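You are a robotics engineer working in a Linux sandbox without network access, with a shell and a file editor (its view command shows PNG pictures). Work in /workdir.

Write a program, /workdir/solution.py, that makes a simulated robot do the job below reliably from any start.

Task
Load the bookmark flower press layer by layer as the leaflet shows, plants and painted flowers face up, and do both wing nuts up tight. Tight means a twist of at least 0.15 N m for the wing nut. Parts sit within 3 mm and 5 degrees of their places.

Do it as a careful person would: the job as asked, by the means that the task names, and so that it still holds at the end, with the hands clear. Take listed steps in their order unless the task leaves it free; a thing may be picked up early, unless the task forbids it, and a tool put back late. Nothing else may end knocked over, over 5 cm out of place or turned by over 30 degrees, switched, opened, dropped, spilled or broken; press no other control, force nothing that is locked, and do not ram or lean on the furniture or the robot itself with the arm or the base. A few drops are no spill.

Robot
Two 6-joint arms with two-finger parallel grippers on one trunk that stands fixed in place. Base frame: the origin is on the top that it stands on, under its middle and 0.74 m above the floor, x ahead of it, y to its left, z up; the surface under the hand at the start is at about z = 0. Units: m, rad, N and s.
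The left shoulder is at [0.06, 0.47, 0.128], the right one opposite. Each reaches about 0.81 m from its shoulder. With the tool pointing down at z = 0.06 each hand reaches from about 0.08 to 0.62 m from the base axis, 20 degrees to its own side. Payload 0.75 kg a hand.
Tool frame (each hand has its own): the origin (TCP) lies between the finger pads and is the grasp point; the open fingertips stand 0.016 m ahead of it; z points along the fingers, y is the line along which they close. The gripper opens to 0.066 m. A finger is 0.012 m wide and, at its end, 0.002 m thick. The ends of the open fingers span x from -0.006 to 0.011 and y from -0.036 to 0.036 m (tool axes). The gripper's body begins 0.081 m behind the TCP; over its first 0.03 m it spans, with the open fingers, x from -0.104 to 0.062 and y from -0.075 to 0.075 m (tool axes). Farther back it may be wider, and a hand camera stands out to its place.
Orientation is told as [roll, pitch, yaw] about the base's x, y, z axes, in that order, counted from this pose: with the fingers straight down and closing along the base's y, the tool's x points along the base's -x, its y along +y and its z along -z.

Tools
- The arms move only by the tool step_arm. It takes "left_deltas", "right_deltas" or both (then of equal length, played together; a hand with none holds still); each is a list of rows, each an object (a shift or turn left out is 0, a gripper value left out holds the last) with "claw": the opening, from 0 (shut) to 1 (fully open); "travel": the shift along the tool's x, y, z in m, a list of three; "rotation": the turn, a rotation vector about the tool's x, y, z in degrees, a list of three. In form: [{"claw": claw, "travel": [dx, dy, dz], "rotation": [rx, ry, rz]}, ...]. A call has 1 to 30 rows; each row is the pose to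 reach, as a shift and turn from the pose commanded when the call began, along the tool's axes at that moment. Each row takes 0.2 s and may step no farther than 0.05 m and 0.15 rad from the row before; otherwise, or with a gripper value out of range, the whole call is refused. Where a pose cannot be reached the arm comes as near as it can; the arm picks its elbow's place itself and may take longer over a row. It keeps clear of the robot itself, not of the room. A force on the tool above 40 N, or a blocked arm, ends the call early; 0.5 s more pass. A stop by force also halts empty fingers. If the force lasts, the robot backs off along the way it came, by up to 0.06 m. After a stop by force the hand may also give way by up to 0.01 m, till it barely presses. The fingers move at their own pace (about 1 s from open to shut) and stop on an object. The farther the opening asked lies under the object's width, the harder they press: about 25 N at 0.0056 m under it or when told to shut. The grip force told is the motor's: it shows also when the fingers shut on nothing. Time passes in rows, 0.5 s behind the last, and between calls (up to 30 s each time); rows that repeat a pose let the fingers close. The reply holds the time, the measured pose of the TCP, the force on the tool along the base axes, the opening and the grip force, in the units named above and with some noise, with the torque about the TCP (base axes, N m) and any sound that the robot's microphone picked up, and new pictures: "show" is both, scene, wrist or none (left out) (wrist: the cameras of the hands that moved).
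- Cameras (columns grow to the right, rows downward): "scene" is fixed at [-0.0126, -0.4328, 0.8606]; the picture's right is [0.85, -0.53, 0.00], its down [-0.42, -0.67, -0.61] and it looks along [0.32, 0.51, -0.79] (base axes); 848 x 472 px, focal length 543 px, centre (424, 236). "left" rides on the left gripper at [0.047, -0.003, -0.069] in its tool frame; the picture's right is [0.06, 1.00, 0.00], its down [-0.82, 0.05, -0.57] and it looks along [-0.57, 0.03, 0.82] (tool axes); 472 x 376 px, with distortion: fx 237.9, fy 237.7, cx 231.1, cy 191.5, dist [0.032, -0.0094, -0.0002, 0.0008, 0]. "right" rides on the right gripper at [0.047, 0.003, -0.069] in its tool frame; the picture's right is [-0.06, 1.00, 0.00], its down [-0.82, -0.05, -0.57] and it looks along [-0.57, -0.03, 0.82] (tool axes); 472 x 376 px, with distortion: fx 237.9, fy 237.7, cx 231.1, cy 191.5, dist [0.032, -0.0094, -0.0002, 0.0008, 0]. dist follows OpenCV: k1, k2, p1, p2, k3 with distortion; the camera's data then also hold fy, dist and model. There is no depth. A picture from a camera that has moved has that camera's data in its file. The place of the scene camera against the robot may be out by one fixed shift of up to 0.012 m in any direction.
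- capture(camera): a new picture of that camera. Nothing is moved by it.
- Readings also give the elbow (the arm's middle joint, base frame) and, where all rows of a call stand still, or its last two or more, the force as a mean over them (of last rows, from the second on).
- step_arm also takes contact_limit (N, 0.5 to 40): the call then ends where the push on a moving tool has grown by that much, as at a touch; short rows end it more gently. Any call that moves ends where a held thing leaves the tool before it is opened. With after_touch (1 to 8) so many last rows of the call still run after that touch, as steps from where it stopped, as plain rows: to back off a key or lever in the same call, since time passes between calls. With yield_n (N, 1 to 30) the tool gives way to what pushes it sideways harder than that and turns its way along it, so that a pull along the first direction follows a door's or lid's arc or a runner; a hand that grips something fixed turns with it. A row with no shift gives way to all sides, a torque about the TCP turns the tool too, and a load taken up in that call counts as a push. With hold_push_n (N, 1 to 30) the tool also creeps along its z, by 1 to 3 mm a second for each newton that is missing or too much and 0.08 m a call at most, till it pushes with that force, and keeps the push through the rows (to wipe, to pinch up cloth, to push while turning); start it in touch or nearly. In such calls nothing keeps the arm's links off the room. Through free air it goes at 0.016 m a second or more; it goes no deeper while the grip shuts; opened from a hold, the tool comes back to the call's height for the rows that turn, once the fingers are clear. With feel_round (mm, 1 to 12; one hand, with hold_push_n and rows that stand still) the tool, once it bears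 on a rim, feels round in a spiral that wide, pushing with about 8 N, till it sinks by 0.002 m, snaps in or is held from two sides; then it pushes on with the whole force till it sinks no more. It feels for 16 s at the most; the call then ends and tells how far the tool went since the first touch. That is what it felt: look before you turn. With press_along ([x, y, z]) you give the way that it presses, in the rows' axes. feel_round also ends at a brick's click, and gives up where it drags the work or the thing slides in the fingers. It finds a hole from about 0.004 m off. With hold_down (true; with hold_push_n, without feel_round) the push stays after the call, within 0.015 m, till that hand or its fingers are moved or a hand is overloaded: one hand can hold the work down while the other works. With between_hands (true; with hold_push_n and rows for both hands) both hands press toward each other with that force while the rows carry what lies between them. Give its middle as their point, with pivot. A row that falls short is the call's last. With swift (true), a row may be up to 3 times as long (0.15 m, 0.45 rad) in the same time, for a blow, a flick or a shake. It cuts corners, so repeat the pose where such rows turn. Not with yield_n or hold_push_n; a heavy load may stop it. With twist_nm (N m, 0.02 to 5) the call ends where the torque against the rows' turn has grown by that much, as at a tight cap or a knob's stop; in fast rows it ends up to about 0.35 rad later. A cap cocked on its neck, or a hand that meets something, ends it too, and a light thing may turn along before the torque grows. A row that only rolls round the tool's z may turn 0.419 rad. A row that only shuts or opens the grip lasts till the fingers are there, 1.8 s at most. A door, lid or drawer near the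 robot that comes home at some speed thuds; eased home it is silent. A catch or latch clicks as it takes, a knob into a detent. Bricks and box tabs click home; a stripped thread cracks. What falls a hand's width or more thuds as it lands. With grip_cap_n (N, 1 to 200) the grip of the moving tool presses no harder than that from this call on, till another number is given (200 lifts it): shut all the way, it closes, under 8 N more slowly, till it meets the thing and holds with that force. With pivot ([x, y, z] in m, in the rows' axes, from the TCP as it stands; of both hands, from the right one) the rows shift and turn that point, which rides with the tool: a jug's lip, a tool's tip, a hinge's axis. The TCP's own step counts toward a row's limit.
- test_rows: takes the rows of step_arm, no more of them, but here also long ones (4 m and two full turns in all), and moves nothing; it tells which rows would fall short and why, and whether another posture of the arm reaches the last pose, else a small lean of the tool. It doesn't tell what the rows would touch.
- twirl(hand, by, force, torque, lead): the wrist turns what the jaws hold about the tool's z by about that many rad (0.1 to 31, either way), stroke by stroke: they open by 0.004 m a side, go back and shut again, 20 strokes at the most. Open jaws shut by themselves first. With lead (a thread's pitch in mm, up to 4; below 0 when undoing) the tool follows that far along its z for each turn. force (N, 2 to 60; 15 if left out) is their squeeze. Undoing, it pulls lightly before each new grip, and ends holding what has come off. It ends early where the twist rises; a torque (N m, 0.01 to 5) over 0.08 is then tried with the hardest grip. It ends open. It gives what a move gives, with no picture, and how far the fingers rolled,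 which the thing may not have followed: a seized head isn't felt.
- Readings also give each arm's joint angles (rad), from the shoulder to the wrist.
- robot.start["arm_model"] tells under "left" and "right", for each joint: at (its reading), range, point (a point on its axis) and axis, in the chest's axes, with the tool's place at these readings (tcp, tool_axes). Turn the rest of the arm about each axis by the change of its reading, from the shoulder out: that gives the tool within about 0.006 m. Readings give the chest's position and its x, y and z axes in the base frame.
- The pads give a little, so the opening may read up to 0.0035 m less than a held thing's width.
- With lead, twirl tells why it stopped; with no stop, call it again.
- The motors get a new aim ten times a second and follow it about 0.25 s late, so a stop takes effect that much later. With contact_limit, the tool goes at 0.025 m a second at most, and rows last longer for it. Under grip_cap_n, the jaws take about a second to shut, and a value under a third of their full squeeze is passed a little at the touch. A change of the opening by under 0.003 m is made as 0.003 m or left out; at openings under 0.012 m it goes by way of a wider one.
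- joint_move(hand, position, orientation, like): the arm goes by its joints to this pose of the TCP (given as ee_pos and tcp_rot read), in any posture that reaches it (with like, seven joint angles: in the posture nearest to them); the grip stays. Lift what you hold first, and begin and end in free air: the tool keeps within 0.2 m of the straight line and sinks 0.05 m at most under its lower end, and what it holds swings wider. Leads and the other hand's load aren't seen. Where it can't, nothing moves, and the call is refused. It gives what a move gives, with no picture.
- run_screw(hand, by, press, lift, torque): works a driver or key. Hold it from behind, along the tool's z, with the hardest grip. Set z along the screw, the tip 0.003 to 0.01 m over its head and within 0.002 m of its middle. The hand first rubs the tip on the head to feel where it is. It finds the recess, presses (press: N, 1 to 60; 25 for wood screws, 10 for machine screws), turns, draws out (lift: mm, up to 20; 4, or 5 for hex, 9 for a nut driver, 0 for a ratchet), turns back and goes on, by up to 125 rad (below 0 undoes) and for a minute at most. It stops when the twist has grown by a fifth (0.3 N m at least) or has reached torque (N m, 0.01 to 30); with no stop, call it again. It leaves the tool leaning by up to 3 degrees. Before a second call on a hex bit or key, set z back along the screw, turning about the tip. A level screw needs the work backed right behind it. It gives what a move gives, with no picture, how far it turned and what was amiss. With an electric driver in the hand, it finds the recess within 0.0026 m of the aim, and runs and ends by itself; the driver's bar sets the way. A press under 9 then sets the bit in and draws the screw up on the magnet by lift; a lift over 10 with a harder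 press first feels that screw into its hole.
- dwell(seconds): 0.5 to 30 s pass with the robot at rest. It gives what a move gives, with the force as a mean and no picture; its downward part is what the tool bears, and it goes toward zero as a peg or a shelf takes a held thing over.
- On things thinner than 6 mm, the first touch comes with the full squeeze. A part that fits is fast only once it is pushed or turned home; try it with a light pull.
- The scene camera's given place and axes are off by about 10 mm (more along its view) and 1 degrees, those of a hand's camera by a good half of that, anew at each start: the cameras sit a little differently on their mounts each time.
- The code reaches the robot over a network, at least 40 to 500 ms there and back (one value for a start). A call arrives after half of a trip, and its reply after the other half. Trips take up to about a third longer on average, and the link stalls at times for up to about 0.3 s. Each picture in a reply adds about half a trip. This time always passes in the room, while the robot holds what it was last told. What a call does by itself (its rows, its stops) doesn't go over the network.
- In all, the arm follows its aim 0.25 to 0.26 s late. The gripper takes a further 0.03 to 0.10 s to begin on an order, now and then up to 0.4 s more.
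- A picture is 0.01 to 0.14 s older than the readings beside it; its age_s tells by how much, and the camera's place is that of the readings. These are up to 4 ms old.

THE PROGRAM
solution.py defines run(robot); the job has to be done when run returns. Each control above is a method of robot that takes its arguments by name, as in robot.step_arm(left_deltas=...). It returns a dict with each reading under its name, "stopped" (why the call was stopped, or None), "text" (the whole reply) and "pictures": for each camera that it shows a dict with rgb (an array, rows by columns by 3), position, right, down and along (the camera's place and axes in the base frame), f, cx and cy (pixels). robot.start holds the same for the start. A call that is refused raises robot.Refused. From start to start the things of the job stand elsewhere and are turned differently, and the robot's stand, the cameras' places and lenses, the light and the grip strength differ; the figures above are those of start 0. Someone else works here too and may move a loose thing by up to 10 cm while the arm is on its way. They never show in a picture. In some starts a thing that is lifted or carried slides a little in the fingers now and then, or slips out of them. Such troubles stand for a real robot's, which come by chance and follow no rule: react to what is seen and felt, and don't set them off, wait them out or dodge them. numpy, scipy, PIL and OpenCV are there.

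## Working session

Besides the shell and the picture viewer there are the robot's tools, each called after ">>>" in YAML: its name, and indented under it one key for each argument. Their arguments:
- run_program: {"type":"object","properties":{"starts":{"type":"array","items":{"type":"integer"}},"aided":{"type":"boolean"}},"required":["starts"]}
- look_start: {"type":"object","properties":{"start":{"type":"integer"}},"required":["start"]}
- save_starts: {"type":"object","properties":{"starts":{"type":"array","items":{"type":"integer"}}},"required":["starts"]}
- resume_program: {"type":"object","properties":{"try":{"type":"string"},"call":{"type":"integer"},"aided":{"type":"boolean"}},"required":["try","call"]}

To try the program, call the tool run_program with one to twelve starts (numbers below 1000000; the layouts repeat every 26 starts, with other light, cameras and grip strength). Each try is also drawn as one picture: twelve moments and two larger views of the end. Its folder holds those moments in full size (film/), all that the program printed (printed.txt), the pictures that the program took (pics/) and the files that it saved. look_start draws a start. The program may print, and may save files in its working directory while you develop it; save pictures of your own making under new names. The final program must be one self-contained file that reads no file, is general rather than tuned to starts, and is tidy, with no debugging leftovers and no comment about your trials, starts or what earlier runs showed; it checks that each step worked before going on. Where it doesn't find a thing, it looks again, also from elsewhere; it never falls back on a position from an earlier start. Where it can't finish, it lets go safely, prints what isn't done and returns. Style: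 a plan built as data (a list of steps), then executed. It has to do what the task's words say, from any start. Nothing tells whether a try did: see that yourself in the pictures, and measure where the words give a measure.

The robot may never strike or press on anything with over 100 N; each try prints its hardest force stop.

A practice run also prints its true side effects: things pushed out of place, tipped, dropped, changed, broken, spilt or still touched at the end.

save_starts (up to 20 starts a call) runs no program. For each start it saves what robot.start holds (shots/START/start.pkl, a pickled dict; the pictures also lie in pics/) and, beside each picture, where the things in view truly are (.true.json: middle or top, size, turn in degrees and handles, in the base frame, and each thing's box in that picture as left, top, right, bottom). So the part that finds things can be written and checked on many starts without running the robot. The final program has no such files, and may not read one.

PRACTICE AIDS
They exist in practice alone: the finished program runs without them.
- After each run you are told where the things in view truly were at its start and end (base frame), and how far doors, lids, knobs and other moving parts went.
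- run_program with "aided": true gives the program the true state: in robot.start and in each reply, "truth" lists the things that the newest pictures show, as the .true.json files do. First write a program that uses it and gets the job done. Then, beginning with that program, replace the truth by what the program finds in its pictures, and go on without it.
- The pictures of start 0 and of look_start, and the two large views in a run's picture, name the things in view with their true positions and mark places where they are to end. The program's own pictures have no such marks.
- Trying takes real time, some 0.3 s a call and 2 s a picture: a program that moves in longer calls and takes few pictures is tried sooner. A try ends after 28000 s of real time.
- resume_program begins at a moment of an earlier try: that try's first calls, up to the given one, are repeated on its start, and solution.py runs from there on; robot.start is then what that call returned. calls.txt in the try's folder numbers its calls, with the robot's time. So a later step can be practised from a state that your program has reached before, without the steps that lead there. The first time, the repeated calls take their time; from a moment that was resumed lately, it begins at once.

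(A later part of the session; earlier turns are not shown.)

```bash
cd /workdir && cat src/h_arm.py src/w_debug.py
```

```text
# ---------------------------------------------------------------- the arms

class Trouble(Exception):
    """A step did not work out; the message says how."""


TRAVEL_HEIGHT = 0.108


def tool_at(origin, heading, lean=0.0):
    """A tool pose with the fingers down and its camera looking toward heading; lean tips the fingers that way."""
    return frame(turn([0, 0, heading]) @ turn([0, -lean, 0]) @ TOOL_DOWN, origin)


class Arm:
    """One arm, moved in the mat's frame.

    Every picture of the grid refines a filter over the arm's place against the mat, the offsets of its
    joints and the seat of its camera, so that the readings give the true pose between pictures.
    """

    DRAG = np.array([0.003, 0.012, 0.005, 0.002, 0.003, 0.004])
    SCATTER = np.array([0.001, 0.002, 0.0015, 0.0025, 0.003, 0.002])
    SAG = np.array([0.0, -0.017, -0.007, 0.0, 0.0, 0.0])

    def __init__(self, rig, hand):
        start = rig.robot.start
        self.rig, self.hand = rig, hand
        self.side = 1 if hand == 'left' else -1
        self.chain = Chain(start['arm_model'][hand], frame(np.array(start['chest axes']).T, start['chest position']))
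        self.place = np.eye(4)
        self.offsets = np.zeros(6)
        self.mount = None
        self.cover = None
        self.sag = self.SAG.copy()
        self.read(start)
        pose, _, axes = self.chain.links(self.joints)
        self.clockwise = np.sign(axes[5] @ pose[:3, 2])
        self.aim = self.joints + self.sag
        self.looked_from = self.joints

    def read(self, reply):
        self.told = frame(Rotation.from_euler('xyz', reply[self.hand + '_tcp_rot']).as_matrix() @ TOOL_DOWN,
                          reply[self.hand + '_ee_pos'])
        rough = np.array(reply[self.hand + '_joint angles'])[Chain.JOINTS]
        fine = self.chain.solve(self.told, rough)
        self.joints = fine if fine is not None and np.abs(fine - rough).max() < 0.012 else rough
        self.gap = reply[self.hand + '_finger_gap']
        self.force = np.array(reply[self.hand + '_contact_force'])
        self.twist = -float(self.told[:3, 2] @ reply[self.hand + '_torque'])

    def pose_at(self, joints):
        return self.place @ self.chain.forward(joints + self.offsets)

    @property
    def pose(self):
        return self.pose_at(self.joints)

    def joints_for(self, target, near=None):
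        """The readings at which the tool truly is at target; None where it can't be."""
        local = inverse(self.place) @ target
        if near is None:
            out = local[:2, 3] - self.chain.points[0, :2]
            swing = np.arctan2(out[1], out[0]) * self.chain.axes[0, 2]
            near = np.array([swing, 0.2, 1.5, 0.0, 1.4, 0.0])
        joints = self.chain.solve(local, near + self.offsets)
        return None if joints is None else joints - self.offsets

    def slack(self, target):
        """How far (rad) the joints stay from their ends and from a stretched elbow at target."""
        joints = self.joints_for(target)
        if joints is None:
            return -1.0
        joints[5] = wrap(joints[5])
        room = np.minimum(joints - self.chain.limits[:, 0], self.chain.limits[:, 1] - joints)
        return float(min(room.min(), joints[2] - 0.35, joints[4] - 0.25, 1.9 - abs(joints[3])))

    def hull(self, target, gap):
        """Points over the fingers, the gripper and the forearm with the tool at target."""
        points = apply(target, np.vstack([finger_points(gap), BODY]))
        joints = self.joints_for(target)
        if joints is None:
            return points
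        elbow, wrist = apply(self.place, self.chain.links(joints + self.offsets)[1][[2, 4]])
        forearm = np.linspace(elbow, wrist, 10)[:, None] + 0.035 * np.vstack([np.eye(3), -np.eye(3)])
        return np.vstack([points, forearm.reshape(-1, 3)])

    # ------------------------------------------------------------ seeing

    def picture(self, reply=None):
        if reply is None:
            reply = self.rig.call('capture', camera=self.hand)
        return View(reply['pictures'][self.hand])

    def calibrate(self, view):
        """Seats the camera by the fingertips and the arm by the mat; tells whether both were made out."""
        mount, mount_cover, share = fit_mount([(view, self.gap)], inverse(self.told) @ view.told)
        if share < 0.7:
            return False
        hide_fingers(view, mount, self.gap)
        camera = Grid(view).first_fix(self.told @ mount)
        if camera is None:
            return False
        place = camera @ inverse(self.told @ mount)
        self.mount = mount
        self.place = flat_frame(0, 0, 0, yaw_of(place))
        self.place[:2, 3] = camera[:2, 3] - (self.place @ self.told @ mount)[:2, 3]
        self.cover = np.diag(np.square([0.03, 0.03, 0.002, 0.005, 0.005, 0.06,
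                                        0.025, 0.015, 0.015, 0.035, 0.03, 0.05] + [0.0] * 6))
        self.cover[12:, 12:] = mount_cover
        self._absorb(camera, np.diag(np.square([0.002] * 3 + [0.005] * 3)))
        return True

    def _changed(self, change):
        return nudged(self.place, change[:6]), self.offsets + change[6:12], nudged(self.mount, change[12:])

    def _camera(self):
        """Where the filter puts the camera, and how that depends on the filter's state."""
        camera = self.pose @ self.mount
        columns = []
        for change in 1e-5 * np.eye(18):
            place, offsets, mount = self._changed(change)
            columns.append(difference(place @ self.chain.forward(self.joints + offsets) @ mount, camera) / 1e-5)
        return camera, np.array(columns).T

    def _absorb(self, seen, noise):
        cover = self.cover
        change = np.zeros(18)
        for _ in range(3):
            camera, slope = self._camera()
            gain = cover @ slope.T @ np.linalg.inv(slope @ cover @ slope.T + noise)
            step = gain @ (difference(seen, camera) + slope @ change) - change
            self.place, self.offsets, self.mount = self._changed(step)
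            change += step
        self.cover = (np.eye(18) - gain @ slope) @ cover

    def look(self, reply=None):
        """A new picture, with the camera's true pose."""
        view = self.picture(reply)
        hide_fingers(view, self.mount, self.gap)
        drift = 0.0004 + 0.001 * min(np.abs(self.joints - self.looked_from).max(), 1.0)
        self.looked_from = self.joints
        self.cover[6:12, 6:12] += drift ** 2 * np.eye(6)
        guess, slope = self._camera()
        doubt = slope @ self.cover @ slope.T
        seen, cover, count = Grid(view).locate(guess, 2 * np.sqrt(np.diag(doubt)) + ([0.003] * 3 + [0.012] * 3))
        noise = 0.5 * cover + np.diag(np.square([0.0001] * 3 + [0.0005] * 3))
        surprise = difference(seen, guess)
        odd = surprise @ np.linalg.solve(doubt + noise, surprise)
        view.on_grid = count >= 150 and np.linalg.norm(surprise[:3]) < 0.022
        if view.on_grid:
            if odd > 30:
                self.cover[6:12, 6:12] += drift ** 2 * min(odd / 6, 100) * np.eye(6)
            self._absorb(seen, noise)
        view.pose = self.pose @ self.mount
        view.tool = self.pose
        trace('look', self.hand, 'n', count, 'surprise', surprise * 1e3, 'odd %.0f' % odd, 'tool', view.tool[:3, 3] * 1e3, view=view)
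        return view

    # ------------------------------------------------------------ moving

    def send(self, aims, claw=None, show=False, **options):
        """Plays rows of joint aims; raises Trouble where the arm is stopped or falls short."""
        reply = None
        for first in range(0, len(aims), 30):
            origin = inverse(self.chain.forward(self.aim))
            rows = []
            for aim in aims[first:first + 30]:
                step = origin @ self.chain.forward(aim)
                rows.append({'travel': step[:3, 3].tolist(), 'rotation': np.degrees(turn_of(step)).tolist()})
                if claw is not None:
                    rows[-1]['claw'] = float(np.clip(claw / FULL_GAP, 0.0, 1.0))
            last = first + 30 >= len(aims)
            reply = self.rig.call('step_arm', show='wrist' if show and last else 'none',
                                  **{self.hand + '_deltas': rows}, **options)
            self.aim = np.array(aims[first:first + 30][-1])
            trace_joints(self, rows)
            short = [key for key in reply if 'out of reach' in key]
            if reply['stopped'] or short:
                self.aim = self.joints.copy()
                raise Trouble(f"the {self.hand} arm stopped: {reply['stopped'] or reply[short[0]]}")
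        return reply

    def path(self, targets, pace):
        """Readings along straight lines through the targets, a row apart."""
        joints, pose, rows = self.joints, self.pose, []
        for target in targets:
            goal = self.joints_for(target)
            if goal is not None:
                goal[5] = wrap(goal[5])
            if goal is None or abs(goal[5]) > self.chain.limits[5, 1] - 0.02:
                raise Trouble(f'the {self.hand} arm cannot reach {np.round(target[:3, 3], 3)}')
            swept = [self.pose_at(joints + (goal - joints) * k / 8) for k in range(9)]
            turned = max(np.linalg.norm(difference(a, b)[3:]) for a, b in zip(swept, swept[1:])) * 8
            count = int(np.ceil(max(np.linalg.norm(target[:3, 3] - pose[:3, 3]) / pace, turned / 0.115, 1)))
            for share in np.arange(1, count + 1) / count:
                between = joints + (goal - joints) * share
                on_line = frame(self.pose_at(between)[:3, :3], pose[:3, 3] + (target - pose)[:3, 3] * share)
                exact = self.joints_for(on_line, between)
                rows.append(between if exact is None else exact)
            joints, pose = goal, target
        return rows

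    def follow(self, rows, hold=1, **options):
        """Leads the joints through these readings, with their friction made up for."""
        before, aims = self.joints, []
        reached, lead = before, np.clip(self.aim - before - self.sag, -self.DRAG, self.DRAG)
        way = np.zeros(6)
        for joints in rows:
            moving = np.abs(joints - reached) > 0.5 * self.SCATTER
            way = np.where(moving, np.sign(joints - reached), way)
            lead = np.where(moving, way * self.DRAG, lead)
            reached = np.where(moving, joints, reached)
            aims.append(reached + self.sag + lead)
        reply = self.send(aims + aims[-1:] * hold, **options)
        slid = (self.joints - before) * way > 2 * self.SCATTER
        self.sag += 0.4 * slid * np.clip(self.aim - self.joints - lead - self.sag, -0.01, 0.01)
        return reply

    def go(self, *targets, pace=0.035, **options):
        return self.follow(self.path(targets, pace), **options)

    def rise(self, height, **options):
        """Lifts the tool straight up till its point is at this height."""
        if self.pose[2, 3] < height - 0.004:
            return self.go(shifted(self.pose, [0, 0, height - self.pose[2, 3]]), **options)

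    def over_to(self, target, look=True, **options):
        """Goes to a pose by way of free air, and looks there."""
        height = max(TRAVEL_HEIGHT, min(target[2, 3], self.pose[2, 3]))
        stops = [shifted(pose, [0, 0, height - pose[2, 3]]) for pose in (self.pose, target) if pose[2, 3] < height - 0.004]
        if np.linalg.norm((target - self.pose)[:2, 3]) < 0.015 and np.linalg.norm(difference(target, self.pose)[3:]) < 0.2:
            stops = []
        return (self.go_and_look if look else self.go)(*stops, target, **options)

    def go_and_look(self, *targets, **options):
        return self.look(self.go(*targets, show=True, hold=2, **options))

    def grip(self, gap, **options):
        return self.send([self.aim] * 3, claw=gap, **options)

    @property
    def roll(self):
        """The last joint's angle, counted clockwise as seen from behind the tool."""
        return self.clockwise * self.joints[5]

    def roll_to(self, roll, pace, hold=2, **options):
        """Turns the last joint alone."""
        goal = np.r_[self.aim[:5], self.clockwise * roll]
        rows = np.linspace(self.aim, goal, int(np.ceil(abs(goal[5] - self.aim[5]) / pace)) + 1)[1:]
        return self.send(list(rows) + [goal] * hold, **options)

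    def bear_down(self, lead):
        """Aims the shoulder this far (rad) beyond where it would balance, so that the tool presses lightly."""
        self.send([np.r_[self.aim[0], self.joints[1] + self.sag[1] + lead, self.aim[2:]]])

    def sunk(self, joints, points, height):
        """The joints with the shoulder alone turned till the points are at this mean height."""
        joints = joints.copy()
        for _ in range(2):
            here, lower = (apply(self.pose_at(joints + [0, step, 0, 0, 0, 0]), points)[:, 2].mean() for step in (0, 1e-3))
            joints[1] += 1e-3 * (height - here) / (lower - here)
        return joints

    def misfit(self, joints, target, points, limits, above):
        """The errors of points riding with the tool, and of its lean and height, each over its limit."""
        wanted = apply(target, points)
        height = apply(self.pose_at(joints), points)[:, 2].mean() - wanted[:, 2].mean()
        if above:
            joints = self.sunk(joints, points, wanted[:, 2].mean())
        pose = self.pose_at(joints)
        errors = (apply(pose, points) - wanted) / [limits[0], limits[0], limits[1]]
        return errors, np.r_[difference(pose, target)[3:] / limits[2], (height - above) / (0.55 * above) if above else 0]

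    def dip(self, points, height):
        """Lowers the points to a height by the shoulder alone, so that no other joint can slip them aside."""
        for extra in (0.0, 0.001, 0.002):
            start = self.joints
            goal = self.sunk(start, points, height - extra)
            self.follow([start + (goal - start) * share for share in (0.25, 0.5, 0.75, 1.0)])
            if apply(self.pose, points)[:, 2].mean() < height + 0.0008:
                return

    def settle(self, target, points=((0, 0, TIP),), limits=(0.0006, 0.0015, 0.03), above=0.0, tries=14):
        """Nudges the sticky joints till the points are within the limits (sideways, in height, lean).

        With above, the tool stays about that far over the target, placed so that a dip will bring it there.
        """
        boost, asked = np.zeros(6), np.zeros(6)
        for attempt in range(tries + 1):
            errors, lean = self.misfit(self.joints, target, points, limits, above)
            worst = max(np.linalg.norm(errors[:, :2], axis=1).max(), np.abs(errors[:, 2]).max(), np.abs(lean).max())
            if worst <= 1.0 or attempt == tries:
                trace('settle', attempt, 'worst %.2f' % worst)
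                return worst <= 1.0
            error = np.r_[errors.ravel(), lean]
            slope = np.array([np.concatenate(self.misfit(self.joints + step, target, points, limits, above), None)
                              - error for step in 1e-5 * np.eye(6)]).T / 1e-5
            best, change = np.inf, None
            for chosen in map(np.array, itertools.product((False, True), repeat=6)):
                if chosen.any():
                    step = np.linalg.lstsq(slope[:, chosen], -error, rcond=None)[0]
                    cost = np.sum((error + slope[:, chosen] @ step) ** 2)
                    cost += np.sum((slope * self.SCATTER)[:, chosen] ** 2)
                    if cost < best:
                        best, change = cost, np.zeros(6)
                        change[chosen] = step
            way, before = np.sign(change), self.joints
            boost = np.where(way == asked, boost, 0.0)
            aim = np.where(way == 0, self.aim, before + change + self.sag + way * (self.DRAG + boost))
            self.send([(self.aim + aim) / 2, aim])
            moved = (self.joints - before) * way
            boost = np.where(moved < 0.4 * np.abs(change), boost + 0.8 * self.SCATTER + 0.3 * np.abs(change), 0.0)
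            asked = way
            slid = moved > self.SCATTER
            self.sag += 0.3 * slid * np.clip(self.aim - self.joints - way * self.DRAG - self.sag, -0.01, 0.01)

    def reset_to(self, told):
        """Goes by the joints to a pose as the readings give it, after which the aim is known exactly."""
        angles = Rotation.from_matrix(told[:3, :3] @ TOOL_DOWN).as_euler('xyz')
        like = np.insert(self.chain.solve(told, self.joints), 2, 0.0)
        self.rig.call('joint_move', hand=self.hand, position=told[:3, 3].tolist(), orientation=angles.tolist(),
                      like=like.tolist())
        aim = self.chain.solve(told, self.joints)
        self.aim = self.joints + self.sag if aim is None else aim


class Rig:
    """The robot with both its arms."""

    def __init__(self, robot):
        self.robot = robot
        self.arms = {hand: Arm(self, hand) for hand in ('left', 'right')}

    def call(self, control, **arguments):
        try:
            reply = getattr(self.robot, control)(**arguments)
        except self.robot.Refused as refusal:
            raise Trouble(f'{control} was refused: {refusal}') from refusal
        for arm in self.arms.values():
            if arm.hand + '_ee_pos' in reply:
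                arm.read(reply)
        record(control, arguments, reply)
        return reply


DEBUG = {'calls': 0, 'log': None, 'views': 0, 'time': 0}


def trace(*words, view=None):
    if DEBUG.get('offline'):
        return
    if DEBUG['log'] is None:
        DEBUG['log'] = open('trace.txt', 'w', buffering=1)
        os.makedirs('views', exist_ok=True)
    text = ' '.join(np.array2string(w, precision=1 if np.abs(w).max() > 0.9 else 3, suppress_small=True, max_line_width=300)
                    if isinstance(w, np.ndarray) and w.size else str(w) for w in words)
    if view is not None:
        DEBUG['views'] += 1
        view.number = DEBUG['views']
        state = dict(view.__dict__, rgb=view.rgb.astype(np.uint8), hidden=np.packbits(view.hidden))
        pickle.dump(state, open('views/%03d.pkl' % DEBUG['views'], 'wb'))
        text = 'v%d ' % DEBUG['views'] + text
    DEBUG['log'].write('c%d t%.0f %s\n' % (DEBUG['calls'], DEBUG['time'], text))


def record(control, arguments, reply):
    DEBUG['calls'] += 1
    DEBUG['time'] = reply.get('time', 0)
    if 'truth' in reply:
        DEBUG['truth'] = reply['truth']
    plain = ('_ee_pos', '_tcp_rot', '_contact_force', '_torque', '_finger_gap', '_grip_force', '_joint angles', '_elbow',
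             'chest ', 'time:', 'joints allow', 'pictures', '_mean force', 'truth', 'taken')
    extra = [line for line in reply['text'].split('\n') if line and not any(p in line[:30] for p in plain)]
    if extra or reply['stopped']:
        trace('NOTE', control, reply['stopped'], extra)


def show_truth(*names):
    for t in DEBUG.get('truth', []):
        if any(n in t['name'] for n in names):
            trace('   TRUTH', t['name'], t['centre'], t.get('yaw'), t.get('tilt'), {k: v for k, v in t.items() if k not in ('name', 'centre', 'yaw', 'tilt', 'size', 'box', 'foot_top_z')} or '')


class _Saver(pickle.Pickler):
    def persistent_id(self, obj):
        if obj is self.robot:
            return 'robot'
        for name, value in globals().items():
            if value is obj and name.isupper() and not isinstance(obj, (int, float, str, tuple, list, dict, np.ndarray)):
                return name
        if isinstance(obj, type) and globals().get(obj.__name__) is obj and obj.__name__ != 'Rotation':
            return obj.__name__
        return None


def save_state(job, label):
    with open('state_%s.pkl' % label, 'wb') as file:
        saver = _Saver(file)
        saver.robot = job.rig.robot
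        saver.dump((DEBUG['calls'], job))
    trace('STATE', label, 'saved at call', DEBUG['calls'])


def load_state(robot, path):
    class Loader_(pickle.Unpickler):
        def persistent_load(self, name):
            return robot if name == 'robot' else globals()[name]
    DEBUG['calls'], job = Loader_(open(path, 'rb')).load()
    return job


def trace_joints(arm, rows):
    if DEBUG.get('offline'):
        return
    if 'jlog' not in DEBUG:
        DEBUG['jlog'] = open('joints.txt', 'w', buffering=1)
    last = DEBUG.get('last' + arm.hand, (arm.aim, arm.joints))
    DEBUG['last' + arm.hand] = (arm.aim.copy(), arm.joints.copy())
    f = lambda v: ' '.join('%6.1f' % x for x in v * 1e3)
    DEBUG['jlog'].write('c%d %s n%d daim %s | dq %s | lag %s | sag %s | gap %.1f F %s\n' % (DEBUG['calls'], arm.hand[0], len(rows), f(arm.aim - last[0]), f(arm.joints - last[1]), f(arm.aim - arm.joints), f(arm.sag), arm.gap * 1e3, arm.force))
```

```bash
cd /workdir && cat src/m_job.py
```

```text
# ---------------------------------------------------------------- the workplace

class Grasp:
    """A way to take a part: by which arm, with the tool where, and how wide the fingers open and close."""

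    def __init__(self, arm, tool, part_pose, width, opening, cost=0.0):
        self.arm, self.tool, self.width, self.opening, self.cost = arm, tool, width, opening, cost
        self.held = inverse(tool) @ part_pose


class Bench:
    """What is known of the things on the table, and looking for them."""

    FIRST_LOOKS = [((0.24, 0.27, 0.22), -0.3), ((0.3, 0.24, 0.25), -0.4), ((0.24, 0.33, 0.2), -0.15)]
    SEARCH_LOOKS = [((-0.04, 0.13, 0.17), -1.57, -0.1), ((-0.13, 0.27, 0.22), 0.0, -0.3),
                    ((-0.19, 0.12, 0.2), -1.57, -0.35), ((-0.17, 0.1, 0.2), 0.0, -0.3),
                    ((-0.01, 0.33, 0.2), -1.57, -0.2), ((0.05, 0.12, 0.2), -1.57, -0.3),
                    ((-0.17, 0.3, 0.2), -1.57, -0.3), ((-0.02, 0.24, 0.22), 0.0, -0.3)]

    def __init__(self, robot):
        self.rig = Rig(robot)
        self.arms = list(self.rig.arms.values())
        self.parts = []
        self.press = None
        self.stack = []
        self.washers = set()
        self.busy = set()

    @property
    def stack_top(self):
        return BASE_TOP + sum(SHAPES[kind].height for kind in self.stack)

    def bolt(self, end):
        """The tip of the bolt at the left (1) or right (-1) end of the press."""
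        return apply(self.press, [end * HOLE_SPAN / 2, 0, BOLT_TOP - BASE_TOP])

    def calibrate(self):
        for arm in sorted(self.arms, key=lambda a: -a.side * a.told[1, 3]):
            for (x, y, z), lean in self.FIRST_LOOKS:
                arm.reset_to(tool_at((x, y * arm.side, z), 0.0, lean))
                reply = self.rig.call('capture', camera=arm.hand)
                if arm.calibrate(arm.picture(reply)):
                    self.note(arm.look(reply))
                    break
            else:
                raise Trouble(f'the {arm.hand} camera does not make out the mat')

    # ------------------------------------------------------------ sharing the space

    def rest(self, arm):
        arm.over_to(tool_at((-0.08, 0.36 * arm.side, 0.19), 0.0), look=False)
        self.busy.discard(arm)

    def use(self, arm):
        """Sends the other arm out of the way."""
        for other in self.arms:
            if other is not arm and (other in self.busy or abs(other.pose[1, 3]) < 0.33):
                self.rest(other)
        self.busy.add(arm)

    def blocks(self, arm, without=None):
        """The things to keep clear of."""
        blocks = [LEAFLET, Block(arm.place, (-0.047, -0.047, 0), (0.047, 0.047, 0.06)),
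                  Block(arm.place, (-0.022, -0.022, 0), (0.022, 0.022, 1.0))]
        if self.press is not None and without != 'press':
            blocks.append(Block(self.press, (*-BASE.half, -BASE_TOP), (*BASE.half, self.stack_top - BASE_TOP)))
            blocks += [Block(frame(None, self.bolt(end)), (-0.017, -0.017, -BOLT_TOP), (0.017, 0.017, 0.01))
                       for end in (-1, 1)]
        return blocks + [Block(part.pose, *part.shape.box) for part in self.parts if part is not without]

    def clearance(self, arm, tool, gap, without=None):
        points = arm.hull(tool, gap)
        return min(block.distance(points) for block in self.blocks(arm, without))

    def strain(self, arm, tool, gap, without=None):
        """What it costs to have the tool at a pose: nothing in easy reach and in the clear, endless if impossible."""
        slack = arm.slack(tool)
        if slack < 0.08:
            return np.inf
        room = min(self.clearance(arm, tool, gap, without), apply(tool, BODY)[:, 2].min() - RAIL_TOP)
        return 3 * max(0.0, 0.4 - slack) + 150 * max(0.0, 0.005 - room) if room > 0.001 else np.inf

    # ------------------------------------------------------------ keeping track of things

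    def loose(self, part):
        """Whether a sighting is of a loose part on the table, not of the press or the leaflet."""
        place = part.pose[:3, 3]
        if LEAFLET.distance(place[None]) < 0.005 or np.linalg.norm(place - part.view.pose[:3, 3]) > 0.42:
            return False
        if self.press is None or part.kind == 'base':
            return True
        sight = np.linspace(place, part.view.pose[:3, 3], 60)
        press = Block(self.press, (*-BASE.half, -BASE_TOP), (*BASE.half, self.stack_top - BASE_TOP + 0.003))
        return press.distance(sight) > 0

    def note(self, view, kind=None):
        """Takes in the parts that a picture shows, in place of what was known of those spots."""
        finders = {'washer': [find_washers], 'wing nut': [find_nuts]}.get(kind, [find_slabs, find_washers])
        seen = [part for finder in finders for part in finder(view)]
        for part in seen:
            if part.kind == 'base' and not self.stack and self.loose(part):
                self.press = flat_frame(*part.pose[:3, 3], np.pi / 2 + wrap(yaw_of(part.pose) - np.pi / 2, np.pi))
        seen = [part for part in seen if part.kind != 'base' and self.loose(part)]
        self.parts = seen + [old for old in self.parts if self.loose(old) and
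                             all(np.linalg.norm((old.middle - new.middle)[:2]) > 0.015 for new in seen)]
        trace('noted', [(p.kind, np.round(p.pose[:3, 3] * 1e3).tolist()) for p in seen])
        return seen

    def search(self, found, what):
        """Looks round with both hands till found() holds."""
        for (x, y, z), heading, lean in self.SEARCH_LOOKS:
            for arm in sorted(self.arms, key=lambda a: a not in self.busy):
                target = tool_at((x, y * arm.side, z), heading * arm.side, lean)
                if found():
                    return
                if arm.slack(target) > 0.1 and self.clearance(arm, target, FULL_GAP) > 0.01:
                    self.use(arm)
                    self.note(arm.over_to(target, claw=FULL_GAP), what)
        if not found():
            raise Trouble(f'no {what} is to be seen')

    def known(self, kind):
        self.search(lambda: any(part.kind == kind for part in self.parts), kind)
        return [part for part in self.parts if part.kind == kind]

    def survey(self):
        self.calibrate()
        self.search(lambda: self.press is not None, 'press base')

    def see_press(self, view):
        """Measures the press anew by its top layer and its bolts; tells whether it was made out."""
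        shape = THREADED_BOARD if self.washers else SHAPES[self.stack[-1]] if self.stack else BASE
        top = shifted(self.press, [0, 0, self.stack_top - BASE_TOP])
        top, top_share, _ = fit_outline([view], shape, top, ON_MAT * [0.5, 0.5, 1, 1, 1, 0.4], (8, 4, 2))
        guess = flat_frame(*top[:2, 3], BASE_TOP, yaw_of(top))
        press, share, cover = fit_outline([view], Bolts(self.stack_top, self.washers), guess,
                                          ON_MAT * [0.12, 0.12, 1, 1, 1, 0.12], (3, 2, 1.5, 1.5))
        trace('press', top[:2, 3] * 1e3, '%.2f' % top_share, press[:2, 3] * 1e3, '%.2f %.2f' % (np.degrees(yaw_of(press)), share), np.sqrt(np.diag(cover))[[0, 1, 5]] * 1e3)
        if top_share < 0.4 or share < 0.4:
            return False
        self.press = press
        return True


# ---------------------------------------------------------------- layers and washers

class Loader(Bench):
    """Puts the flat parts over the bolts."""

    GRIP = {STRIP: 12, BOARD: 25, WASHER: 12}
    ENTRY = 0.0045

    def seat(self, arm, shape, end, bottom, held):
        """The pose of a flat part over the bolts, with its underside at this height."""
        if shape is not WASHER:
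            return shifted(self.press, [0, 0, bottom + shape.height - BASE_TOP]) @ flat_frame(0, 0, 0, (arm.side > 0) * np.pi)
        return flat_frame(*self.bolt(end)[:2], bottom + shape.height, -arm.side * np.pi / 4)

    def grasps(self, part, end):
        """The ways to take a flat part that let an arm both fetch it and put it over the bolts."""
        shape = part.shape
        if shape is WASHER:
            level = frame(turn(np.cross([0, 0, 1.0], part.pose[:3, 2])), part.pose[:3, 3])
            ways = [(level @ flat_frame(0, 0, 0, yaw), 0.0, 0.1 * abs(yaw)) for yaw in np.radians([0, 30, -30, 60, -60, 90, -90])]
            depth, opening = 0.005, 0.032
        else:
            offsets = (0.062, 0.075, 0.03) if shape is STRIP else (0.045, 0.062, 0.03, 0.08)
            ways = [(part.pose @ flat_frame(0, 0, 0, yaw), offset, 0.15 * rank)
                    for yaw in (0, np.pi) for rank, offset in enumerate(offsets)]
            depth, opening = 0.009, FULL_GAP
        view = part.view.copy()
        shape.hide(view, part.pose, 2)
        for (pose, offset, cost), lean, arm in itertools.product(ways, (0.0, 0.2, 0.35), self.arms):
            tool = pose @ tool_at((-offset, 0, -depth), 0.0, lean) @ frame(None, (-0.003, 0, -TIP))
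            tips = apply(tool, finger_points(opening, [0]))
            tool = shifted(tool, [0, 0, max(0.0, 0.0008 - headroom(tips))])
            grasp = Grasp(arm, tool, pose, 2 * shape.half[1], opening)
            low, high = (self.seat(arm, shape, end, z, grasp.held) @ inverse(grasp.held) for z in (self.stack_top, 0.1))
            swing = abs(wrap(yaw_of(low) - yaw_of(tool)))
            cost += lean + 0.1 * (arm not in self.busy) + max(0.0, swing - 1.2)
            cost += 8 * cluttered(view, np.c_[tips[:, :2], np.full(len(tips), pose[2, 3] - 0.003)])
            yield cost, grasp, (tool, shifted(tool, [0, 0, 0.08]), low, high)

    def best_grasp(self, part, options):
        """The cheapest of the options whose poses are in easy reach and clear of other things."""
        best = None
        for cost, grasp, poses in sorted(options, key=lambda option: option[0]):
            if best is not None and cost >= best.cost:
                break
            slack = 1.0
            for pose in poses:
                slack = min(slack, grasp.arm.slack(pose)) if slack > 0.08 else slack
            room = self.clearance(grasp.arm, grasp.tool, grasp.opening, part) if slack > 0.08 else 0.0
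            grasp.cost = cost + 3 * max(0.0, 0.4 - slack) + 150 * max(0.0, 0.005 - room)
            if room > 0.001 and (best is None or grasp.cost < best.cost):
                best = grasp
        return best

    def go_over(self, kind, end):
        """Brings a hand over a part of this kind, checks that it is still there, and gives the grasp for it."""
        for _ in range(8):
            choices = [(self.best_grasp(part, self.grasps(part, end)), part) for part in self.known(kind)]
            choices = [choice for choice in choices if choice[0] is not None]
            if not choices:
                raise Trouble(f'the {kind} lies where no hand can take it')
            grasp, part = min(choices, key=lambda c: c[0].cost - end * c[1].pose[1, 3])
            arm = grasp.arm
            self.use(arm)
            self.parts.remove(part)
            view = arm.over_to(shifted(grasp.tool, [0, 0, 0.08]), claw=grasp.opening)
            seen = [new for new in self.note(view, kind)
                    if new.kind == kind and np.linalg.norm((new.pose - part.pose)[:3, 3]) < 0.012]
            grasp = seen and self.best_grasp(seen[0], [o for o in self.grasps(seen[0], end) if o[1].arm is arm])
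            if not grasp:
                continue
            pose = grasp.tool @ grasp.held
            closer = arm.over_to(shifted(grasp.tool, [0, 0, 0.024]))
            if fit_outline([closer], part.shape, pose, ON_MAT, (5, 2))[1] > 0.5:
                pose, _ = fit_lying([view, closer], part.shape, pose)
                grasp.tool = pose @ inverse(grasp.held)
                trace('grasp', kind, arm.hand, pose[:3, 3] * 1e3, np.degrees(yaw_of(pose)), 'held', grasp.held[:3, 3] * 1e3, 'cost %.2f' % grasp.cost)
                self.parts.remove(seen[0])
                return grasp
        raise Trouble(f'the {kind} is not where it was seen')

    def close_on(self, grasp, force):
        """Lowers the open fingers round a part and shuts them."""
        arm, pose = grasp.arm, grasp.tool @ grasp.held
        tips = finger_points(grasp.opening, [0])[[1, 7]]
        arm.settle(shifted(grasp.tool, [0, 0, 0.02]), tips, (0.0015, 0.004, 0.04))
        arm.go(shifted(grasp.tool, [0, 0, 0.001]), pace=0.006)
        arm.settle(grasp.tool, tips, (0.001, 0.0008, 0.04), tries=6)
        arm.grip(0.0, grip_cap_n=force)
        trace('gripped', arm.gap, 'off', difference(arm.pose, grasp.tool) * 1e3)
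        grasp.held = inverse(arm.pose) @ pose
        if abs(arm.gap - grasp.width + 0.001) > 0.0035:
            raise Trouble('the fingers did not close on the part')

    def see_held(self, grasp, shape, view):
        """Measures anew how a part sits in the fingers, since it may have slid."""
        if grasp.arm.gap < grasp.width - 0.005:
            raise Trouble('the part has slipped out of the fingers')
        spread = np.array([0.004, 0.001, 0.005, 0.03, 0.06, 0.02])
        pose, share, _ = fit_outline([view], shape, view.tool @ grasp.held, spread, (8, 4, 2, 1.5), view.tool)
        for slide, pitch in itertools.product((0, -0.007, 0.007), (0.12, -0.12, 0.26, -0.26, 0)):
            if share < 0.7:
                guess = view.tool @ frame(turn([0, pitch, 0]), (slide, 0, 0.002)) @ grasp.held
                fit = fit_outline([view], shape, guess, 2 * spread, axes=view.tool)
                pose, share = (fit[0], fit[1]) if fit[1] > share else (pose, share)
        held = inverse(view.tool) @ pose
        trace('held', difference(held, grasp.held) * 1e3, '%.2f' % share)
        if share < 0.5:
            raise Trouble('the part in the fingers is not to be made out')
        moved = np.abs(apply(held, shape.holes) - apply(grasp.held, shape.holes)).max()
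        grasp.held = held
        return moved

    def thread(self, grasp, shape, end):
        """Lowers a held part till the bolts are in its holes."""
        arm = grasp.arm

        def tool(bottom):
            return self.seat(arm, shape, end, bottom, grasp.held) @ inverse(grasp.held)

        for attempt in range(6):
            aside = [0, 0, 0.03] if shape is WASHER else [-0.06, 0, 0.012]
            view = arm.over_to(shifted(tool(BOLT_TOP + 0.01), aside))
            self.see_held(grasp, shape, view)
            shape.hide(view, view.tool @ grasp.held)
            if not self.see_press(view):
                raise Trouble('the press is not where it was')
            arm.go(shifted(tool(BOLT_TOP + 0.01), [0, 0, aside[2]]))
            self.see_held(grasp, shape, arm.go_and_look(tool(BOLT_TOP + 0.007), pace=0.008))
            for _ in range(3):
                mouths = apply(grasp.held, shape.mouths())
                arm.settle(tool(BOLT_TOP - 0.001), mouths, (0.0005, 0.0015, 0.035), above=0.005)
                if self.see_held(grasp, shape, arm.look()) < 0.0006:
                    break
            arm.dip(mouths, BOLT_TOP - self.ENTRY)
            self.see_held(grasp, shape, arm.look())
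            mouths = apply(arm.pose @ grasp.held, shape.mouths())
            trace('entry', (mouths - apply(self.seat(arm, shape, end, BOLT_TOP, grasp.held), shape.mouths())).ravel() * 1e3, arm.force)
            if mouths[:, 2].max() < BOLT_TOP - 0.0018:
                return
            arm.rise(arm.pose[2, 3] + 0.012, pace=0.004)
        raise Trouble('the holes do not go over the bolts')

    def lower(self, grasp, shape, end):
        """Slides a part down the bolts till the fingers all but touch the stack, and lets it go."""
        arm = grasp.arm
        entered = self.seat(arm, shape, end, BOLT_TOP, grasp.held) @ inverse(grasp.held)
        lowest = min(apply(entered, finger_points(grasp.width, [0]))[:, 2].min(), BOLT_TOP)
        final = shifted(entered, [0, 0, self.stack_top + 0.0015 - lowest])
        way = arm.pose[2, 3] - final[2, 3]
        for left in np.linspace(way, 0, int(np.ceil(way / 0.013)) + 1)[1:]:
            arm.go(shifted(final, [0, 0, left]), pace=0.003)
            trace('lower', difference(arm.pose, final) * 1e3, arm.force)
        arm.grip(grasp.opening)

    def lies_in_place(self, view, shape, end, arm):
        """Whether a picture shows the part flat on the stack, round the bolts."""
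        wanted = self.seat(arm, shape, end, self.stack_top, None)
        pose, share, _ = fit_outline([view], shape, wanted, ON_MAT * [0.1, 0.1, 1, 1, 1, 0.1], (4, 3, 2, 1.5))
        errors = apply(pose, shape.holes) - apply(wanted, shape.holes)
        trace('in place?', errors.ravel() * 1e3, '%.2f' % share)
        return share > 0.45 and np.abs(errors).max() < 0.0035

    def lay(self, kind, end=0):
        shape = SHAPES[kind]
        grasp = self.go_over(kind, end)
        arm = grasp.arm
        self.close_on(grasp, self.GRIP[shape])
        self.see_held(grasp, shape, arm.go_and_look(shifted(arm.pose, [0, 0, 0.025]), pace=0.008))
        self.thread(grasp, shape, end)
        self.lower(grasp, shape, end)
        view = arm.go_and_look(shifted(arm.pose, [0, 0, TRAVEL_HEIGHT - arm.pose[2, 3]]), pace=0.015)
        if not self.lies_in_place(view, shape, end, arm):
            raise Trouble(f'the {kind} does not lie in its place')
        if shape is WASHER:
            self.washers.add(end)
        else:
            self.stack.append(kind)
            self.see_press(view)
```

```bash
cd /workdir && cat src/n_nuts.py src/o_screw.py exp/e10.py exp/e5.py; cat dev.py v.py
```

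```text
# ---------------------------------------------------------------- standing the wing nuts up

class NutHandler(Loader):
    """Fetches a wing nut; one that lies on its side is first stood up, so that it can be taken from above."""

    WIDTH, OPENING = 0.0327, 0.045
    LEANS = np.radians([-38, -30, -15, 0, 15, 30, 38, 46])
    HEADINGS = np.radians(np.arange(0, 360, 30))
    SPOTS = [(x, side * y) for side in (-1, 1) for x, y in
             ((-0.11, 0.08), (-0.11, 0.125), (-0.135, 0.1), (-0.08, 0.135), (0.07, 0.11), (0.08, 0.05))]

    def own_arm(self, end):
        return next(arm for arm in self.arms if arm.side == end)

    def measure_nut(self, end):
        """Looks closely and from two sides at the nut that lies handiest for this end, and gives it."""
        for _ in range(6):
            part = max(self.known('wing nut'), key=lambda nut: end * nut.pose[1, 3] + (nut.pose[2, 2] > 0.9))
            self.parts.remove(part)
            choices = []
            for arm, heading in itertools.product(self.arms, self.HEADINGS):
                over = flat_frame(*part.middle, heading)
                looks = [over @ tool_at((0.015, 0, 0.05), 0.0, lean) for lean in (-0.3, 0.25)]
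                cost = sum(self.strain(arm, look, self.OPENING) for look in looks) + 0.3 * (arm not in self.busy)
                choices.append((cost + 0.1 * abs(wrap(heading + arm.side)), arm, looks))
            cost, arm, looks = min(choices, key=lambda choice: choice[0])
            if cost == np.inf:
                raise Trouble('a wing nut lies where no hand can get over it')
            self.use(arm)
            sightings = []
            for look in looks:
                seen = self.note(arm.over_to(look, claw=self.OPENING), 'wing nut')
                sightings += [new for new in seen if np.linalg.norm((new.middle - part.middle)[:2]) < 0.025][:1]
                if not sightings:
                    break
            if len(sightings) == 2:
                nut = sightings[1]
                nut.views = [sighting.view for sighting in sightings]
                pose, share = fit_nut(nut.views, [guess for s in sightings for guess in [s.pose] + s.guesses[:4]])
                trace('nut', pose[:3, 3] * 1e3, 'axis', pose[:3, 2], 'wings', pose[:3, 0], '%.2f' % share)
                if share > 0.55:
                    nut.pose = pose
                    return nut
        raise Trouble('the wing nut is not to be made out')

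    def tip_grasp(self, arm, pose, flip, lean):
        """The grasp across the ends of both wings, with the fingers clear of the floor."""
        slope = np.arcsin(flip * pose[2, 0])
        askew = np.clip(slope, -0.25, 0.25) * (abs(pose[2, 2]) < 0.9)
        over = flat_frame(*apply(pose, [0, 0, NUT.GRIP_HEIGHT]), yaw_of(pose) - flip * np.pi / 2)
        over = over @ frame(turn([slope - askew, 0, 0])) @ frame(None, (0, 0, -self.WIDTH / 2 * abs(np.sin(askew))))
        if pose[2, 2] > 0.9 and lean == 0:
            deep, shallow = np.array([0, 0, TIP - 0.007]), np.array([0, 0, TIP - 0.004])
        else:
            deep, shallow = np.array([0.003, 0, TIP - 0.006]), np.array([0.003 + 0.005 * np.sign(lean), 0, TIP])
        for point in np.linspace(deep, shallow, 13):
            tool = over @ tool_at((0, 0, 0), 0.0, lean) @ frame(None, -point)
            if headroom(apply(tool, finger_points(self.WIDTH + 0.004, [0, 0.004]))) > 0.0004:
                break
        grasp = Grasp(arm, tool, pose, self.WIDTH, self.OPENING, 150 * max(0.0, point[2] - TIP + 0.002))
        grasp.lean, grasp.flip = lean, flip
        return grasp

    def nut_grasps(self, nut):
        """The grasps of a nut that can be made, the easiest first."""
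        view = nut.view.copy()
        NUT.hide(view, nut.pose, 2)
        grasps = []
        for arm, flip, lean in itertools.product(self.arms, (1, -1), self.LEANS):
            grasp = self.tip_grasp(arm, nut.pose, flip, lean)
            grasp.cost += self.strain(arm, grasp.tool, grasp.opening, nut) + 0.1 * (arm not in self.busy)
            if grasp.cost < np.inf and arm.slack(shifted(grasp.tool, [0, 0, 0.09])) > 0.05:
                grasp.cost += 4 * cluttered(view, apply(grasp.tool, finger_points(grasp.opening, [0, 0.004])))
                grasps.append(grasp)
        return sorted(grasps, key=lambda grasp: grasp.cost)

    @staticmethod
    def standing_lean(held):
        """The lean of the tool at which the nut in its fingers is upright."""
        return float(np.arctan2(-held[0, 2], -held[2, 2]))

    @staticmethod
    def set_down_pose(held, spot, heading, lean, gap):
        """The tool's pose with the held nut, or else the fingers, just over a spot of the mat."""
        tool = tool_at((0, 0, 0), heading, lean)
        lowest = apply(tool, np.vstack([apply(held, NUT.points), finger_points(gap, [0])]))[:, 2].min()
        middle = apply(tool @ held, NUT.MIDDLE)
        return shifted(tool, [spot[0] - middle[0], spot[1] - middle[1], MAT_TOP + 0.0003 - lowest])

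    def set_downs(self, grasp, nut, end, tilt):
        """The places where a nut can be put down at this tilt and be taken on from, the easiest first."""
        arm = grasp.arm
        wanted = wrap(self.standing_lean(grasp.held) + tilt)
        lean = float(np.clip(wanted, self.LEANS[0], self.LEANS[-1]))
        if abs(wanted - lean) > 0.4:
            return []
        others = [block for block in self.blocks(arm, nut)]
        places = []
        for spot, heading in itertools.product(self.spots, self.HEADINGS):
            if min(block.distance(np.array([[*spot, 0.015]])) for block in others) < 0.03:
                continue
            tool = self.set_down_pose(grasp.held, spot, heading, lean, self.WIDTH)
            cost = 4 * abs(wanted - lean) + self.strain(arm, tool, self.OPENING, nut)
            if cost == np.inf:
                continue
            if tilt == 0:
                onward = [(self.own_arm(end), tool_at((*spot, 0.028), heading + yaw)) for yaw in (0, np.pi)]
            else:
                lying = tool @ frame(turn([0, lean - wanted, 0])) @ grasp.held
                lying[:3, 3] += [*spot, MAT_TOP + 0.007] - apply(lying, NUT.MIDDLE)
                onward = [(arm, way.tool) for flip in (1, -1) for steep in self.LEANS[[0, -1]]
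                          for way in [self.tip_grasp(arm, lying, flip, steep)]
                          if abs(self.standing_lean(way.held)) < 1.0]
            cost += min((self.strain(hand, pose, self.OPENING, nut) for hand, pose in onward), default=np.inf)
            if cost < np.inf:
                places.append((cost + 0.1 * abs(wrap(yaw_of(tool) - yaw_of(grasp.tool))), spot, heading, lean))
        return sorted(places)

    def plan_shift(self, nut, grasps, end):
        """The grasp and the tilt for putting a nut down upright or, failing that, on its side in a handier way."""
        for tilts in ((0,), (np.pi / 2, -np.pi / 2)):
            options = []
            for grasp, tilt in itertools.product(grasps, tilts):
                wanted = wrap(self.standing_lean(grasp.held) + tilt)
                beyond = abs(wanted - np.clip(wanted, self.LEANS[0], self.LEANS[-1]))
                options.append((grasp.cost + 4 * beyond + 0.2 * abs(wanted), grasp, tilt))
            for _, grasp, tilt in sorted(options, key=lambda option: option[0])[:6]:
                if self.set_downs(grasp, nut, end, tilt):
                    return grasp, tilt
        raise Trouble('a wing nut lies where no hand can take it')

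    def take_nut(self, nut, grasp, force):
        """Picks the nut up; tells whether it was still where it had been measured."""
        arm = grasp.arm
        self.use(arm)
        self.parts.remove(nut)
        view = arm.over_to(shifted(grasp.tool, [0, 0, 0.03]), claw=grasp.opening)
        if fit_outline([view], NUT, nut.pose, 0.3 * NUT_SPREAD, (4, 3, 2, 2))[1] < 0.5:
            self.note(view, 'wing nut')
            return False
        pose, _, _ = fit_outline([view], NUT, nut.pose, np.array([0.002] * 2 + [0.0005] + [0.02] * 3), (4, 3, 2, 2))
        trace('take nut', arm.hand, 'lean', np.degrees(grasp.lean), 'moved', difference(pose, nut.pose) * 1e3, 'grip', apply(grasp.held, [0, 0, NUT.GRIP_HEIGHT]) * 1e3, grasp.cost)
        grasp.tool = pose @ inverse(grasp.held)
        self.close_on(grasp, force)
        self.see_held(grasp, NUT, arm.go_and_look(shifted(arm.pose, [0, 0, 0.025]), pace=0.008))
        return True

    def put_nut_down(self, grasp, end, tilt):
        arm = grasp.arm
        for _ in range(5):
            places = self.set_downs(grasp, None, end, tilt) or self.set_downs(grasp, None, end, np.pi / 2) \
                or self.set_downs(grasp, None, end, -np.pi / 2)
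            if not places:
                break
            cost, spot, heading, lean = places[0]
            trace('set down', spot, np.degrees([heading, lean, self.standing_lean(grasp.held), tilt]), cost)
            view = arm.over_to(shifted(self.set_down_pose(grasp.held, spot, heading, lean, self.WIDTH), [0, 0, 0.03]))
            self.see_held(grasp, NUT, view)
            NUT.hide(view, view.tool @ grasp.held)
            around = np.vstack([radius * circle(24)[0] for radius in (0.008, 0.016, 0.024)]) + [*spot, MAT_TOP]
            if cluttered(view, around) > 0.08:
                self.spots.remove(spot)
                continue
            tool = self.set_down_pose(grasp.held, spot, heading, lean, self.WIDTH)
            arm.go(shifted(tool, [0, 0, 0.001]), pace=0.005)
            arm.settle(tool, [apply(grasp.held, NUT.MIDDLE)], (0.003, 0.0005, 0.05), tries=6)
            arm.grip(self.WIDTH + 0.006)
            arm.grip(self.OPENING)
            self.note(arm.go_and_look(shifted(arm.pose, [0, 0, 0.04]), pace=0.008), 'wing nut')
            return
        raise Trouble('there is no free spot for the wing nut')

    def fetch_nut(self, end):
        """Ends with a nut held upright, from above, by the arm on that side."""
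        self.spots = list(self.SPOTS)
        for _ in range(8):
            nut = self.measure_nut(end)
            grasps = self.nut_grasps(nut)
            ready = [grasp for grasp in grasps if grasp.arm.side == end and grasp.lean == 0 and grasp.cost < 1.0]
            if ready and nut.pose[2, 2] > 0.98:
                if self.take_nut(nut, ready[0], 15):
                    return ready[0]
                continue
            grasp, tilt = self.plan_shift(nut, grasps, end)
            if self.take_nut(nut, grasp, 10):
                self.put_nut_down(grasp, end, tilt)
        raise Trouble('the wing nut does not come to stand upright')


# ---------------------------------------------------------------- doing the wing nuts up

class Fastener(NutHandler):
    """Starts a wing nut on its bolt, runs it down in half turns and tightens it while the other hand holds the press."""

    def over_bolt(self, arm, xy, z, roll):
        """The tool straight down over a place, with its last joint at this angle."""
        joints = arm.joints_for(tool_at((*xy, z), 0.0))
        if joints is None:
            raise Trouble(f'the {arm.hand} hand cannot reach its bolt')
        joints[5] = arm.clockwise * roll
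        return tool_at((*xy, z), yaw_of(arm.pose_at(joints)) + np.pi)

    def start_nut(self, grasp, end):
        arm = grasp.arm

        def tool(bottom):
            over = self.over_bolt(arm, self.bolt(end)[:2], 0.09, -2.6)
            return shifted(over, np.r_[self.bolt(end)[:2], bottom] - apply(over, grasp.held[:3, 3]))

        view = arm.over_to(tool(BOLT_TOP + 0.035))
        self.see_held(grasp, NUT, view)
        NUT.hide(view, view.tool @ grasp.held)
        if not self.see_press(view):
            raise Trouble('the press is not where it was')
        self.see_held(grasp, NUT, arm.go_and_look(tool(BOLT_TOP + 0.007), pace=0.008))
        mouths = apply(grasp.held, NUT.mouths())
        arm.settle(tool(BOLT_TOP), mouths, (0.0004, 0.0015, 0.02), above=0.004)
        arm.dip(mouths, BOLT_TOP - 0.002)

    def steady_press(self, end):
        """The hand on the other side takes the top board by its end."""
        arm = self.own_arm(-end)
        top = shifted(self.press, [0, 0, self.stack_top - BASE_TOP]) @ flat_frame(0, 0, 0, (end < 0) * np.pi)
        tools = [top @ tool_at((-0.075, 0, -0.009), 0.0, lean) @ frame(None, (-0.003, 0, 0.004 - TIP)) for lean in (0.75, 0.6, 0.45)]
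        tool = min(tools, key=lambda pose: self.strain(arm, pose, FULL_GAP, 'press'))
        self.busy.add(arm)
        arm.over_to(shifted(tool, [0, 0, 0.035]), claw=FULL_GAP)
        self.close_on(Grasp(arm, tool, top, 2 * BOARD.half[1], FULL_GAP), 25)
        arm.bear_down(0.015)

    def see_nut_on_bolt(self, views, guess, height_doubt):
        pose, share, _ = fit_outline(views, NUT, guess, np.array([0.003, 0.003, height_doubt, 0.004, 0.004, 0.15]), (6, 4, 2, 2))
        trace('on bolt', pose[:3, 3] * 1e3, '%.0f' % np.degrees(yaw_of(pose)), '%.2f' % share)
        return pose, share

def patch(job,cls):
    job.__class__=cls; job.washers={-1,1}
    for arm in job.arms:
        pose,_,axes=arm.chain.links(arm.joints); arm.clockwise=np.sign(axes[5]@pose[:3,2]); arm.twist=0

def run(robot):
    job=load_state(robot,'/workdir/runs/011_start3/state_held.pkl'); patch(job,Fastener)
    grasp=job.grasp; arm=grasp.arm; end=-1; rig=job.rig
    grasp.held=frame(None,(0,0,.0087+.0118))@frame(turn([np.pi,0,0])@turn([0,0,np.pi/2]))
    job.see_held(grasp,NUT,arm.look())
    def log(tag):
        trace(tag,(arm.pose[:3,3]-job.bolt(end))*1e3,'axis',arm.pose[:2,2]*1e3,'lag',(arm.aim-arm.joints)*1e3,'roll %.3f'%arm.roll,'gap %.1f'%(arm.gap*1e3),arm.force,'twist %.2f'%arm.twist)
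    job.start_nut(grasp,end); log('dipped')
    arm.roll_to(np.pi/2,.25); log('turned')
    nut=arm.pose@grasp.held; nut=flat_frame(*nut[:3,3],yaw_of(nut))
    arm.bear_down(0.0)
    v1=arm.look(arm.grip(.043,show=True)); show_truth('nut','base')
    job.steady_press(end)
    for k in range(24):
        v1=arm.look(); v2=arm.look(arm.roll_to(-np.pi/2,.39,hold=3,show=True)); log('back')
        nut,share=job.see_nut_on_bolt([v1,v2],nut,.002); show_truth('nut','base')
        tool=job.over_bolt(arm,nut[:2,3],nut[2,3]+.0208,-np.pi/2)
        tool=tool_at(tool[:3,3],yaw_of(tool)+np.pi+wrap(yaw_of(nut)-np.pi/2-yaw_of(tool),np.pi))
        arm.settle(tool,[(0,0,.009)],(.0007,.0015,.03),tries=6)
        if nut[2,3]<.0612: 
            job.nut=nut; save_state(job,'near'); break
        arm.grip(0,grip_cap_n=15); arm.bear_down(.008); log('gripped'); r0=arm.roll
        try: arm.roll_to(np.pi/2,.25,twist_nm=.15)
        except Trouble as t: log(str(t)); break
        log('turned'); nut=nut@flat_frame(0,0,-(arm.roll-r0)/6283,r0-arm.roll)
        arm.bear_down(0.0); arm.grip(.043)

def run(robot):
    job=Loader(robot)
    job.survey()
    for k,(kind,end) in enumerate([('card',0),('pansy sheet',0),('blotter',0),('card',0),('fern sheet',0),('blotter',0),('top board',0),('washer',-1),('washer',1)]):
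        trace('=== STEP',kind)
        job.lay(kind,end)
        show_truth('press',kind)
        save_state(job,k)
import glob,pickle,json,os
for f in sorted(glob.glob('/workdir/src/[a-w]_*.py')): exec(compile(open(f).read(),f,'exec'))
np.set_printoptions(precision=4,suppress=True,linewidth=170)
def load(path):
    p=json.load(open(path[:-4]+'.json')); p['rgb']=cv2.imread(path)[...,::-1]; return View(p)
def bgr(v,k=1):
    im=np.ascontiguousarray(v.rgb[...,::-1]).astype(np.uint8)
    return cv2.resize(im,None,fx=k,fy=k,interpolation=cv2.INTER_CUBIC) if k!=1 else im
def dots(im,pts,col=(0,0,255),k=1,r=0):
    for p in np.reshape(pts,(-1,2)):
        if np.abs(p).max()<5000: cv2.circle(im,tuple(np.round((p+.5)*k-.5).astype(int)),r,col,-1)
    return im
def montage(ims,n,path='/workdir/tmp/a.png'):
    ims=list(ims)
    while len(ims)%n: ims.append(ims[0]*0)
    cv2.imwrite(path,np.vstack([np.hstack(ims[i:i+n]) for i in range(0,len(ims),n)]))
def rectify(v,z,x0,x1,y0,y1,res):
    X,Y=np.meshgrid(np.arange(x1,x0,-res),np.arange(y1,y0,-res),indexing='ij')
    px=v.project(np.stack([X,Y,X*0+z],-1)).astype(np.float32)
    return cv2.remap(bgr(v),px[...,0],px[...,1],cv2.INTER_CUBIC)
SPREAD=np.array([.02,.02,.02,.08,.08,.08])
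def tool(r,h): return frame(Rotation.from_euler('xyz',r[h+'_tcp_rot']).as_matrix()@TOOL_DOWN,r[h+'_ee_pos'])
MATY={0:.035,20:.035,14:.085,19:.085,22:.085}
def matpose(s): return flat_frame(.375,MATY.get(s%26,-.015),0,0)
NOM=[(STRIP,flat_frame(x,y,.021,np.pi/2)) for x in(-.1,-.005,.09) for y in(-.255,.255)]+[(BASE,flat_frame(-.015,0,.022,np.pi/2)),(BOARD,flat_frame(.095,0,.02,np.pi/2))]
DEBUG['offline']=True
def vload(run,n):
    s=pickle.load(open(f'{run}/views/{n:03d}.pkl','rb')); v=View.__new__(View); v.__dict__.update(s)
    v.rgb=v.rgb.astype(np.float32); v.hidden=np.unpackbits(v.hidden)[:v.height*v.width].reshape(v.height,v.width).copy(); return v
def lastrun(s=None): return sorted(glob.glob('/workdir/runs/*_start%s'%('*' if s is None else s)))[-1]
def allviews():
    out=[]
    for s in pickle.load(open('/workdir/tmp/V.pkl','rb')):
        v=View.__new__(View); v.__dict__.update(s); v.rgb=v.rgb.astype(np.float32); out.append(v)
    return out
def show(run,ns,k=1.3,n=3):
    ims=[]
    for i in ns:
        im=bgr(vload(run,i),k); cv2.putText(im,str(i),(5,20),0,.7,(0,0,255),2); ims.append(im)
    montage(ims,n)
def crop(v,p,k=4,size=400,poses=(),label=None):
    M=np.array([[k,0,size/2-k*p[0]],[0,k,size/2-k*p[1]]])
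    im=cv2.warpAffine(bgr(v),M,(size,size),flags=cv2.INTER_CUBIC)
    for pose,col in zip(poses,((0,0,255),(0,255,0),(255,0,255))):
        for _,px in NUT.outlines(v,pose):
            cv2.polylines(im,[np.round((px*k+M[:,2])*16).astype(np.int32)],True,col,1,cv2.LINE_AA,4)
    if label is not None: cv2.putText(im,str(label),(5,20),0,.7,(0,0,255),2)
    return im
def tips(run,ns,k=3,size=480,n=4,z=.012):
    run=glob.glob('/workdir/runs/'+run+'*')[0]
    montage([crop(v,v.project(apply(v.tool,[0,0,z])),k,size,label=i) for i in ns for v in [vload(run,i)]],n)
import sys
from dev import *
run=glob.glob('/workdir/runs/'+sys.argv[1]+'*')[0]; ns=[int(a) for a in sys.argv[2:]]
show(run,ns,1.3 if len(ns)>4 else 1.8,3 if len(ns)>4 else min(2,len(ns)))
```

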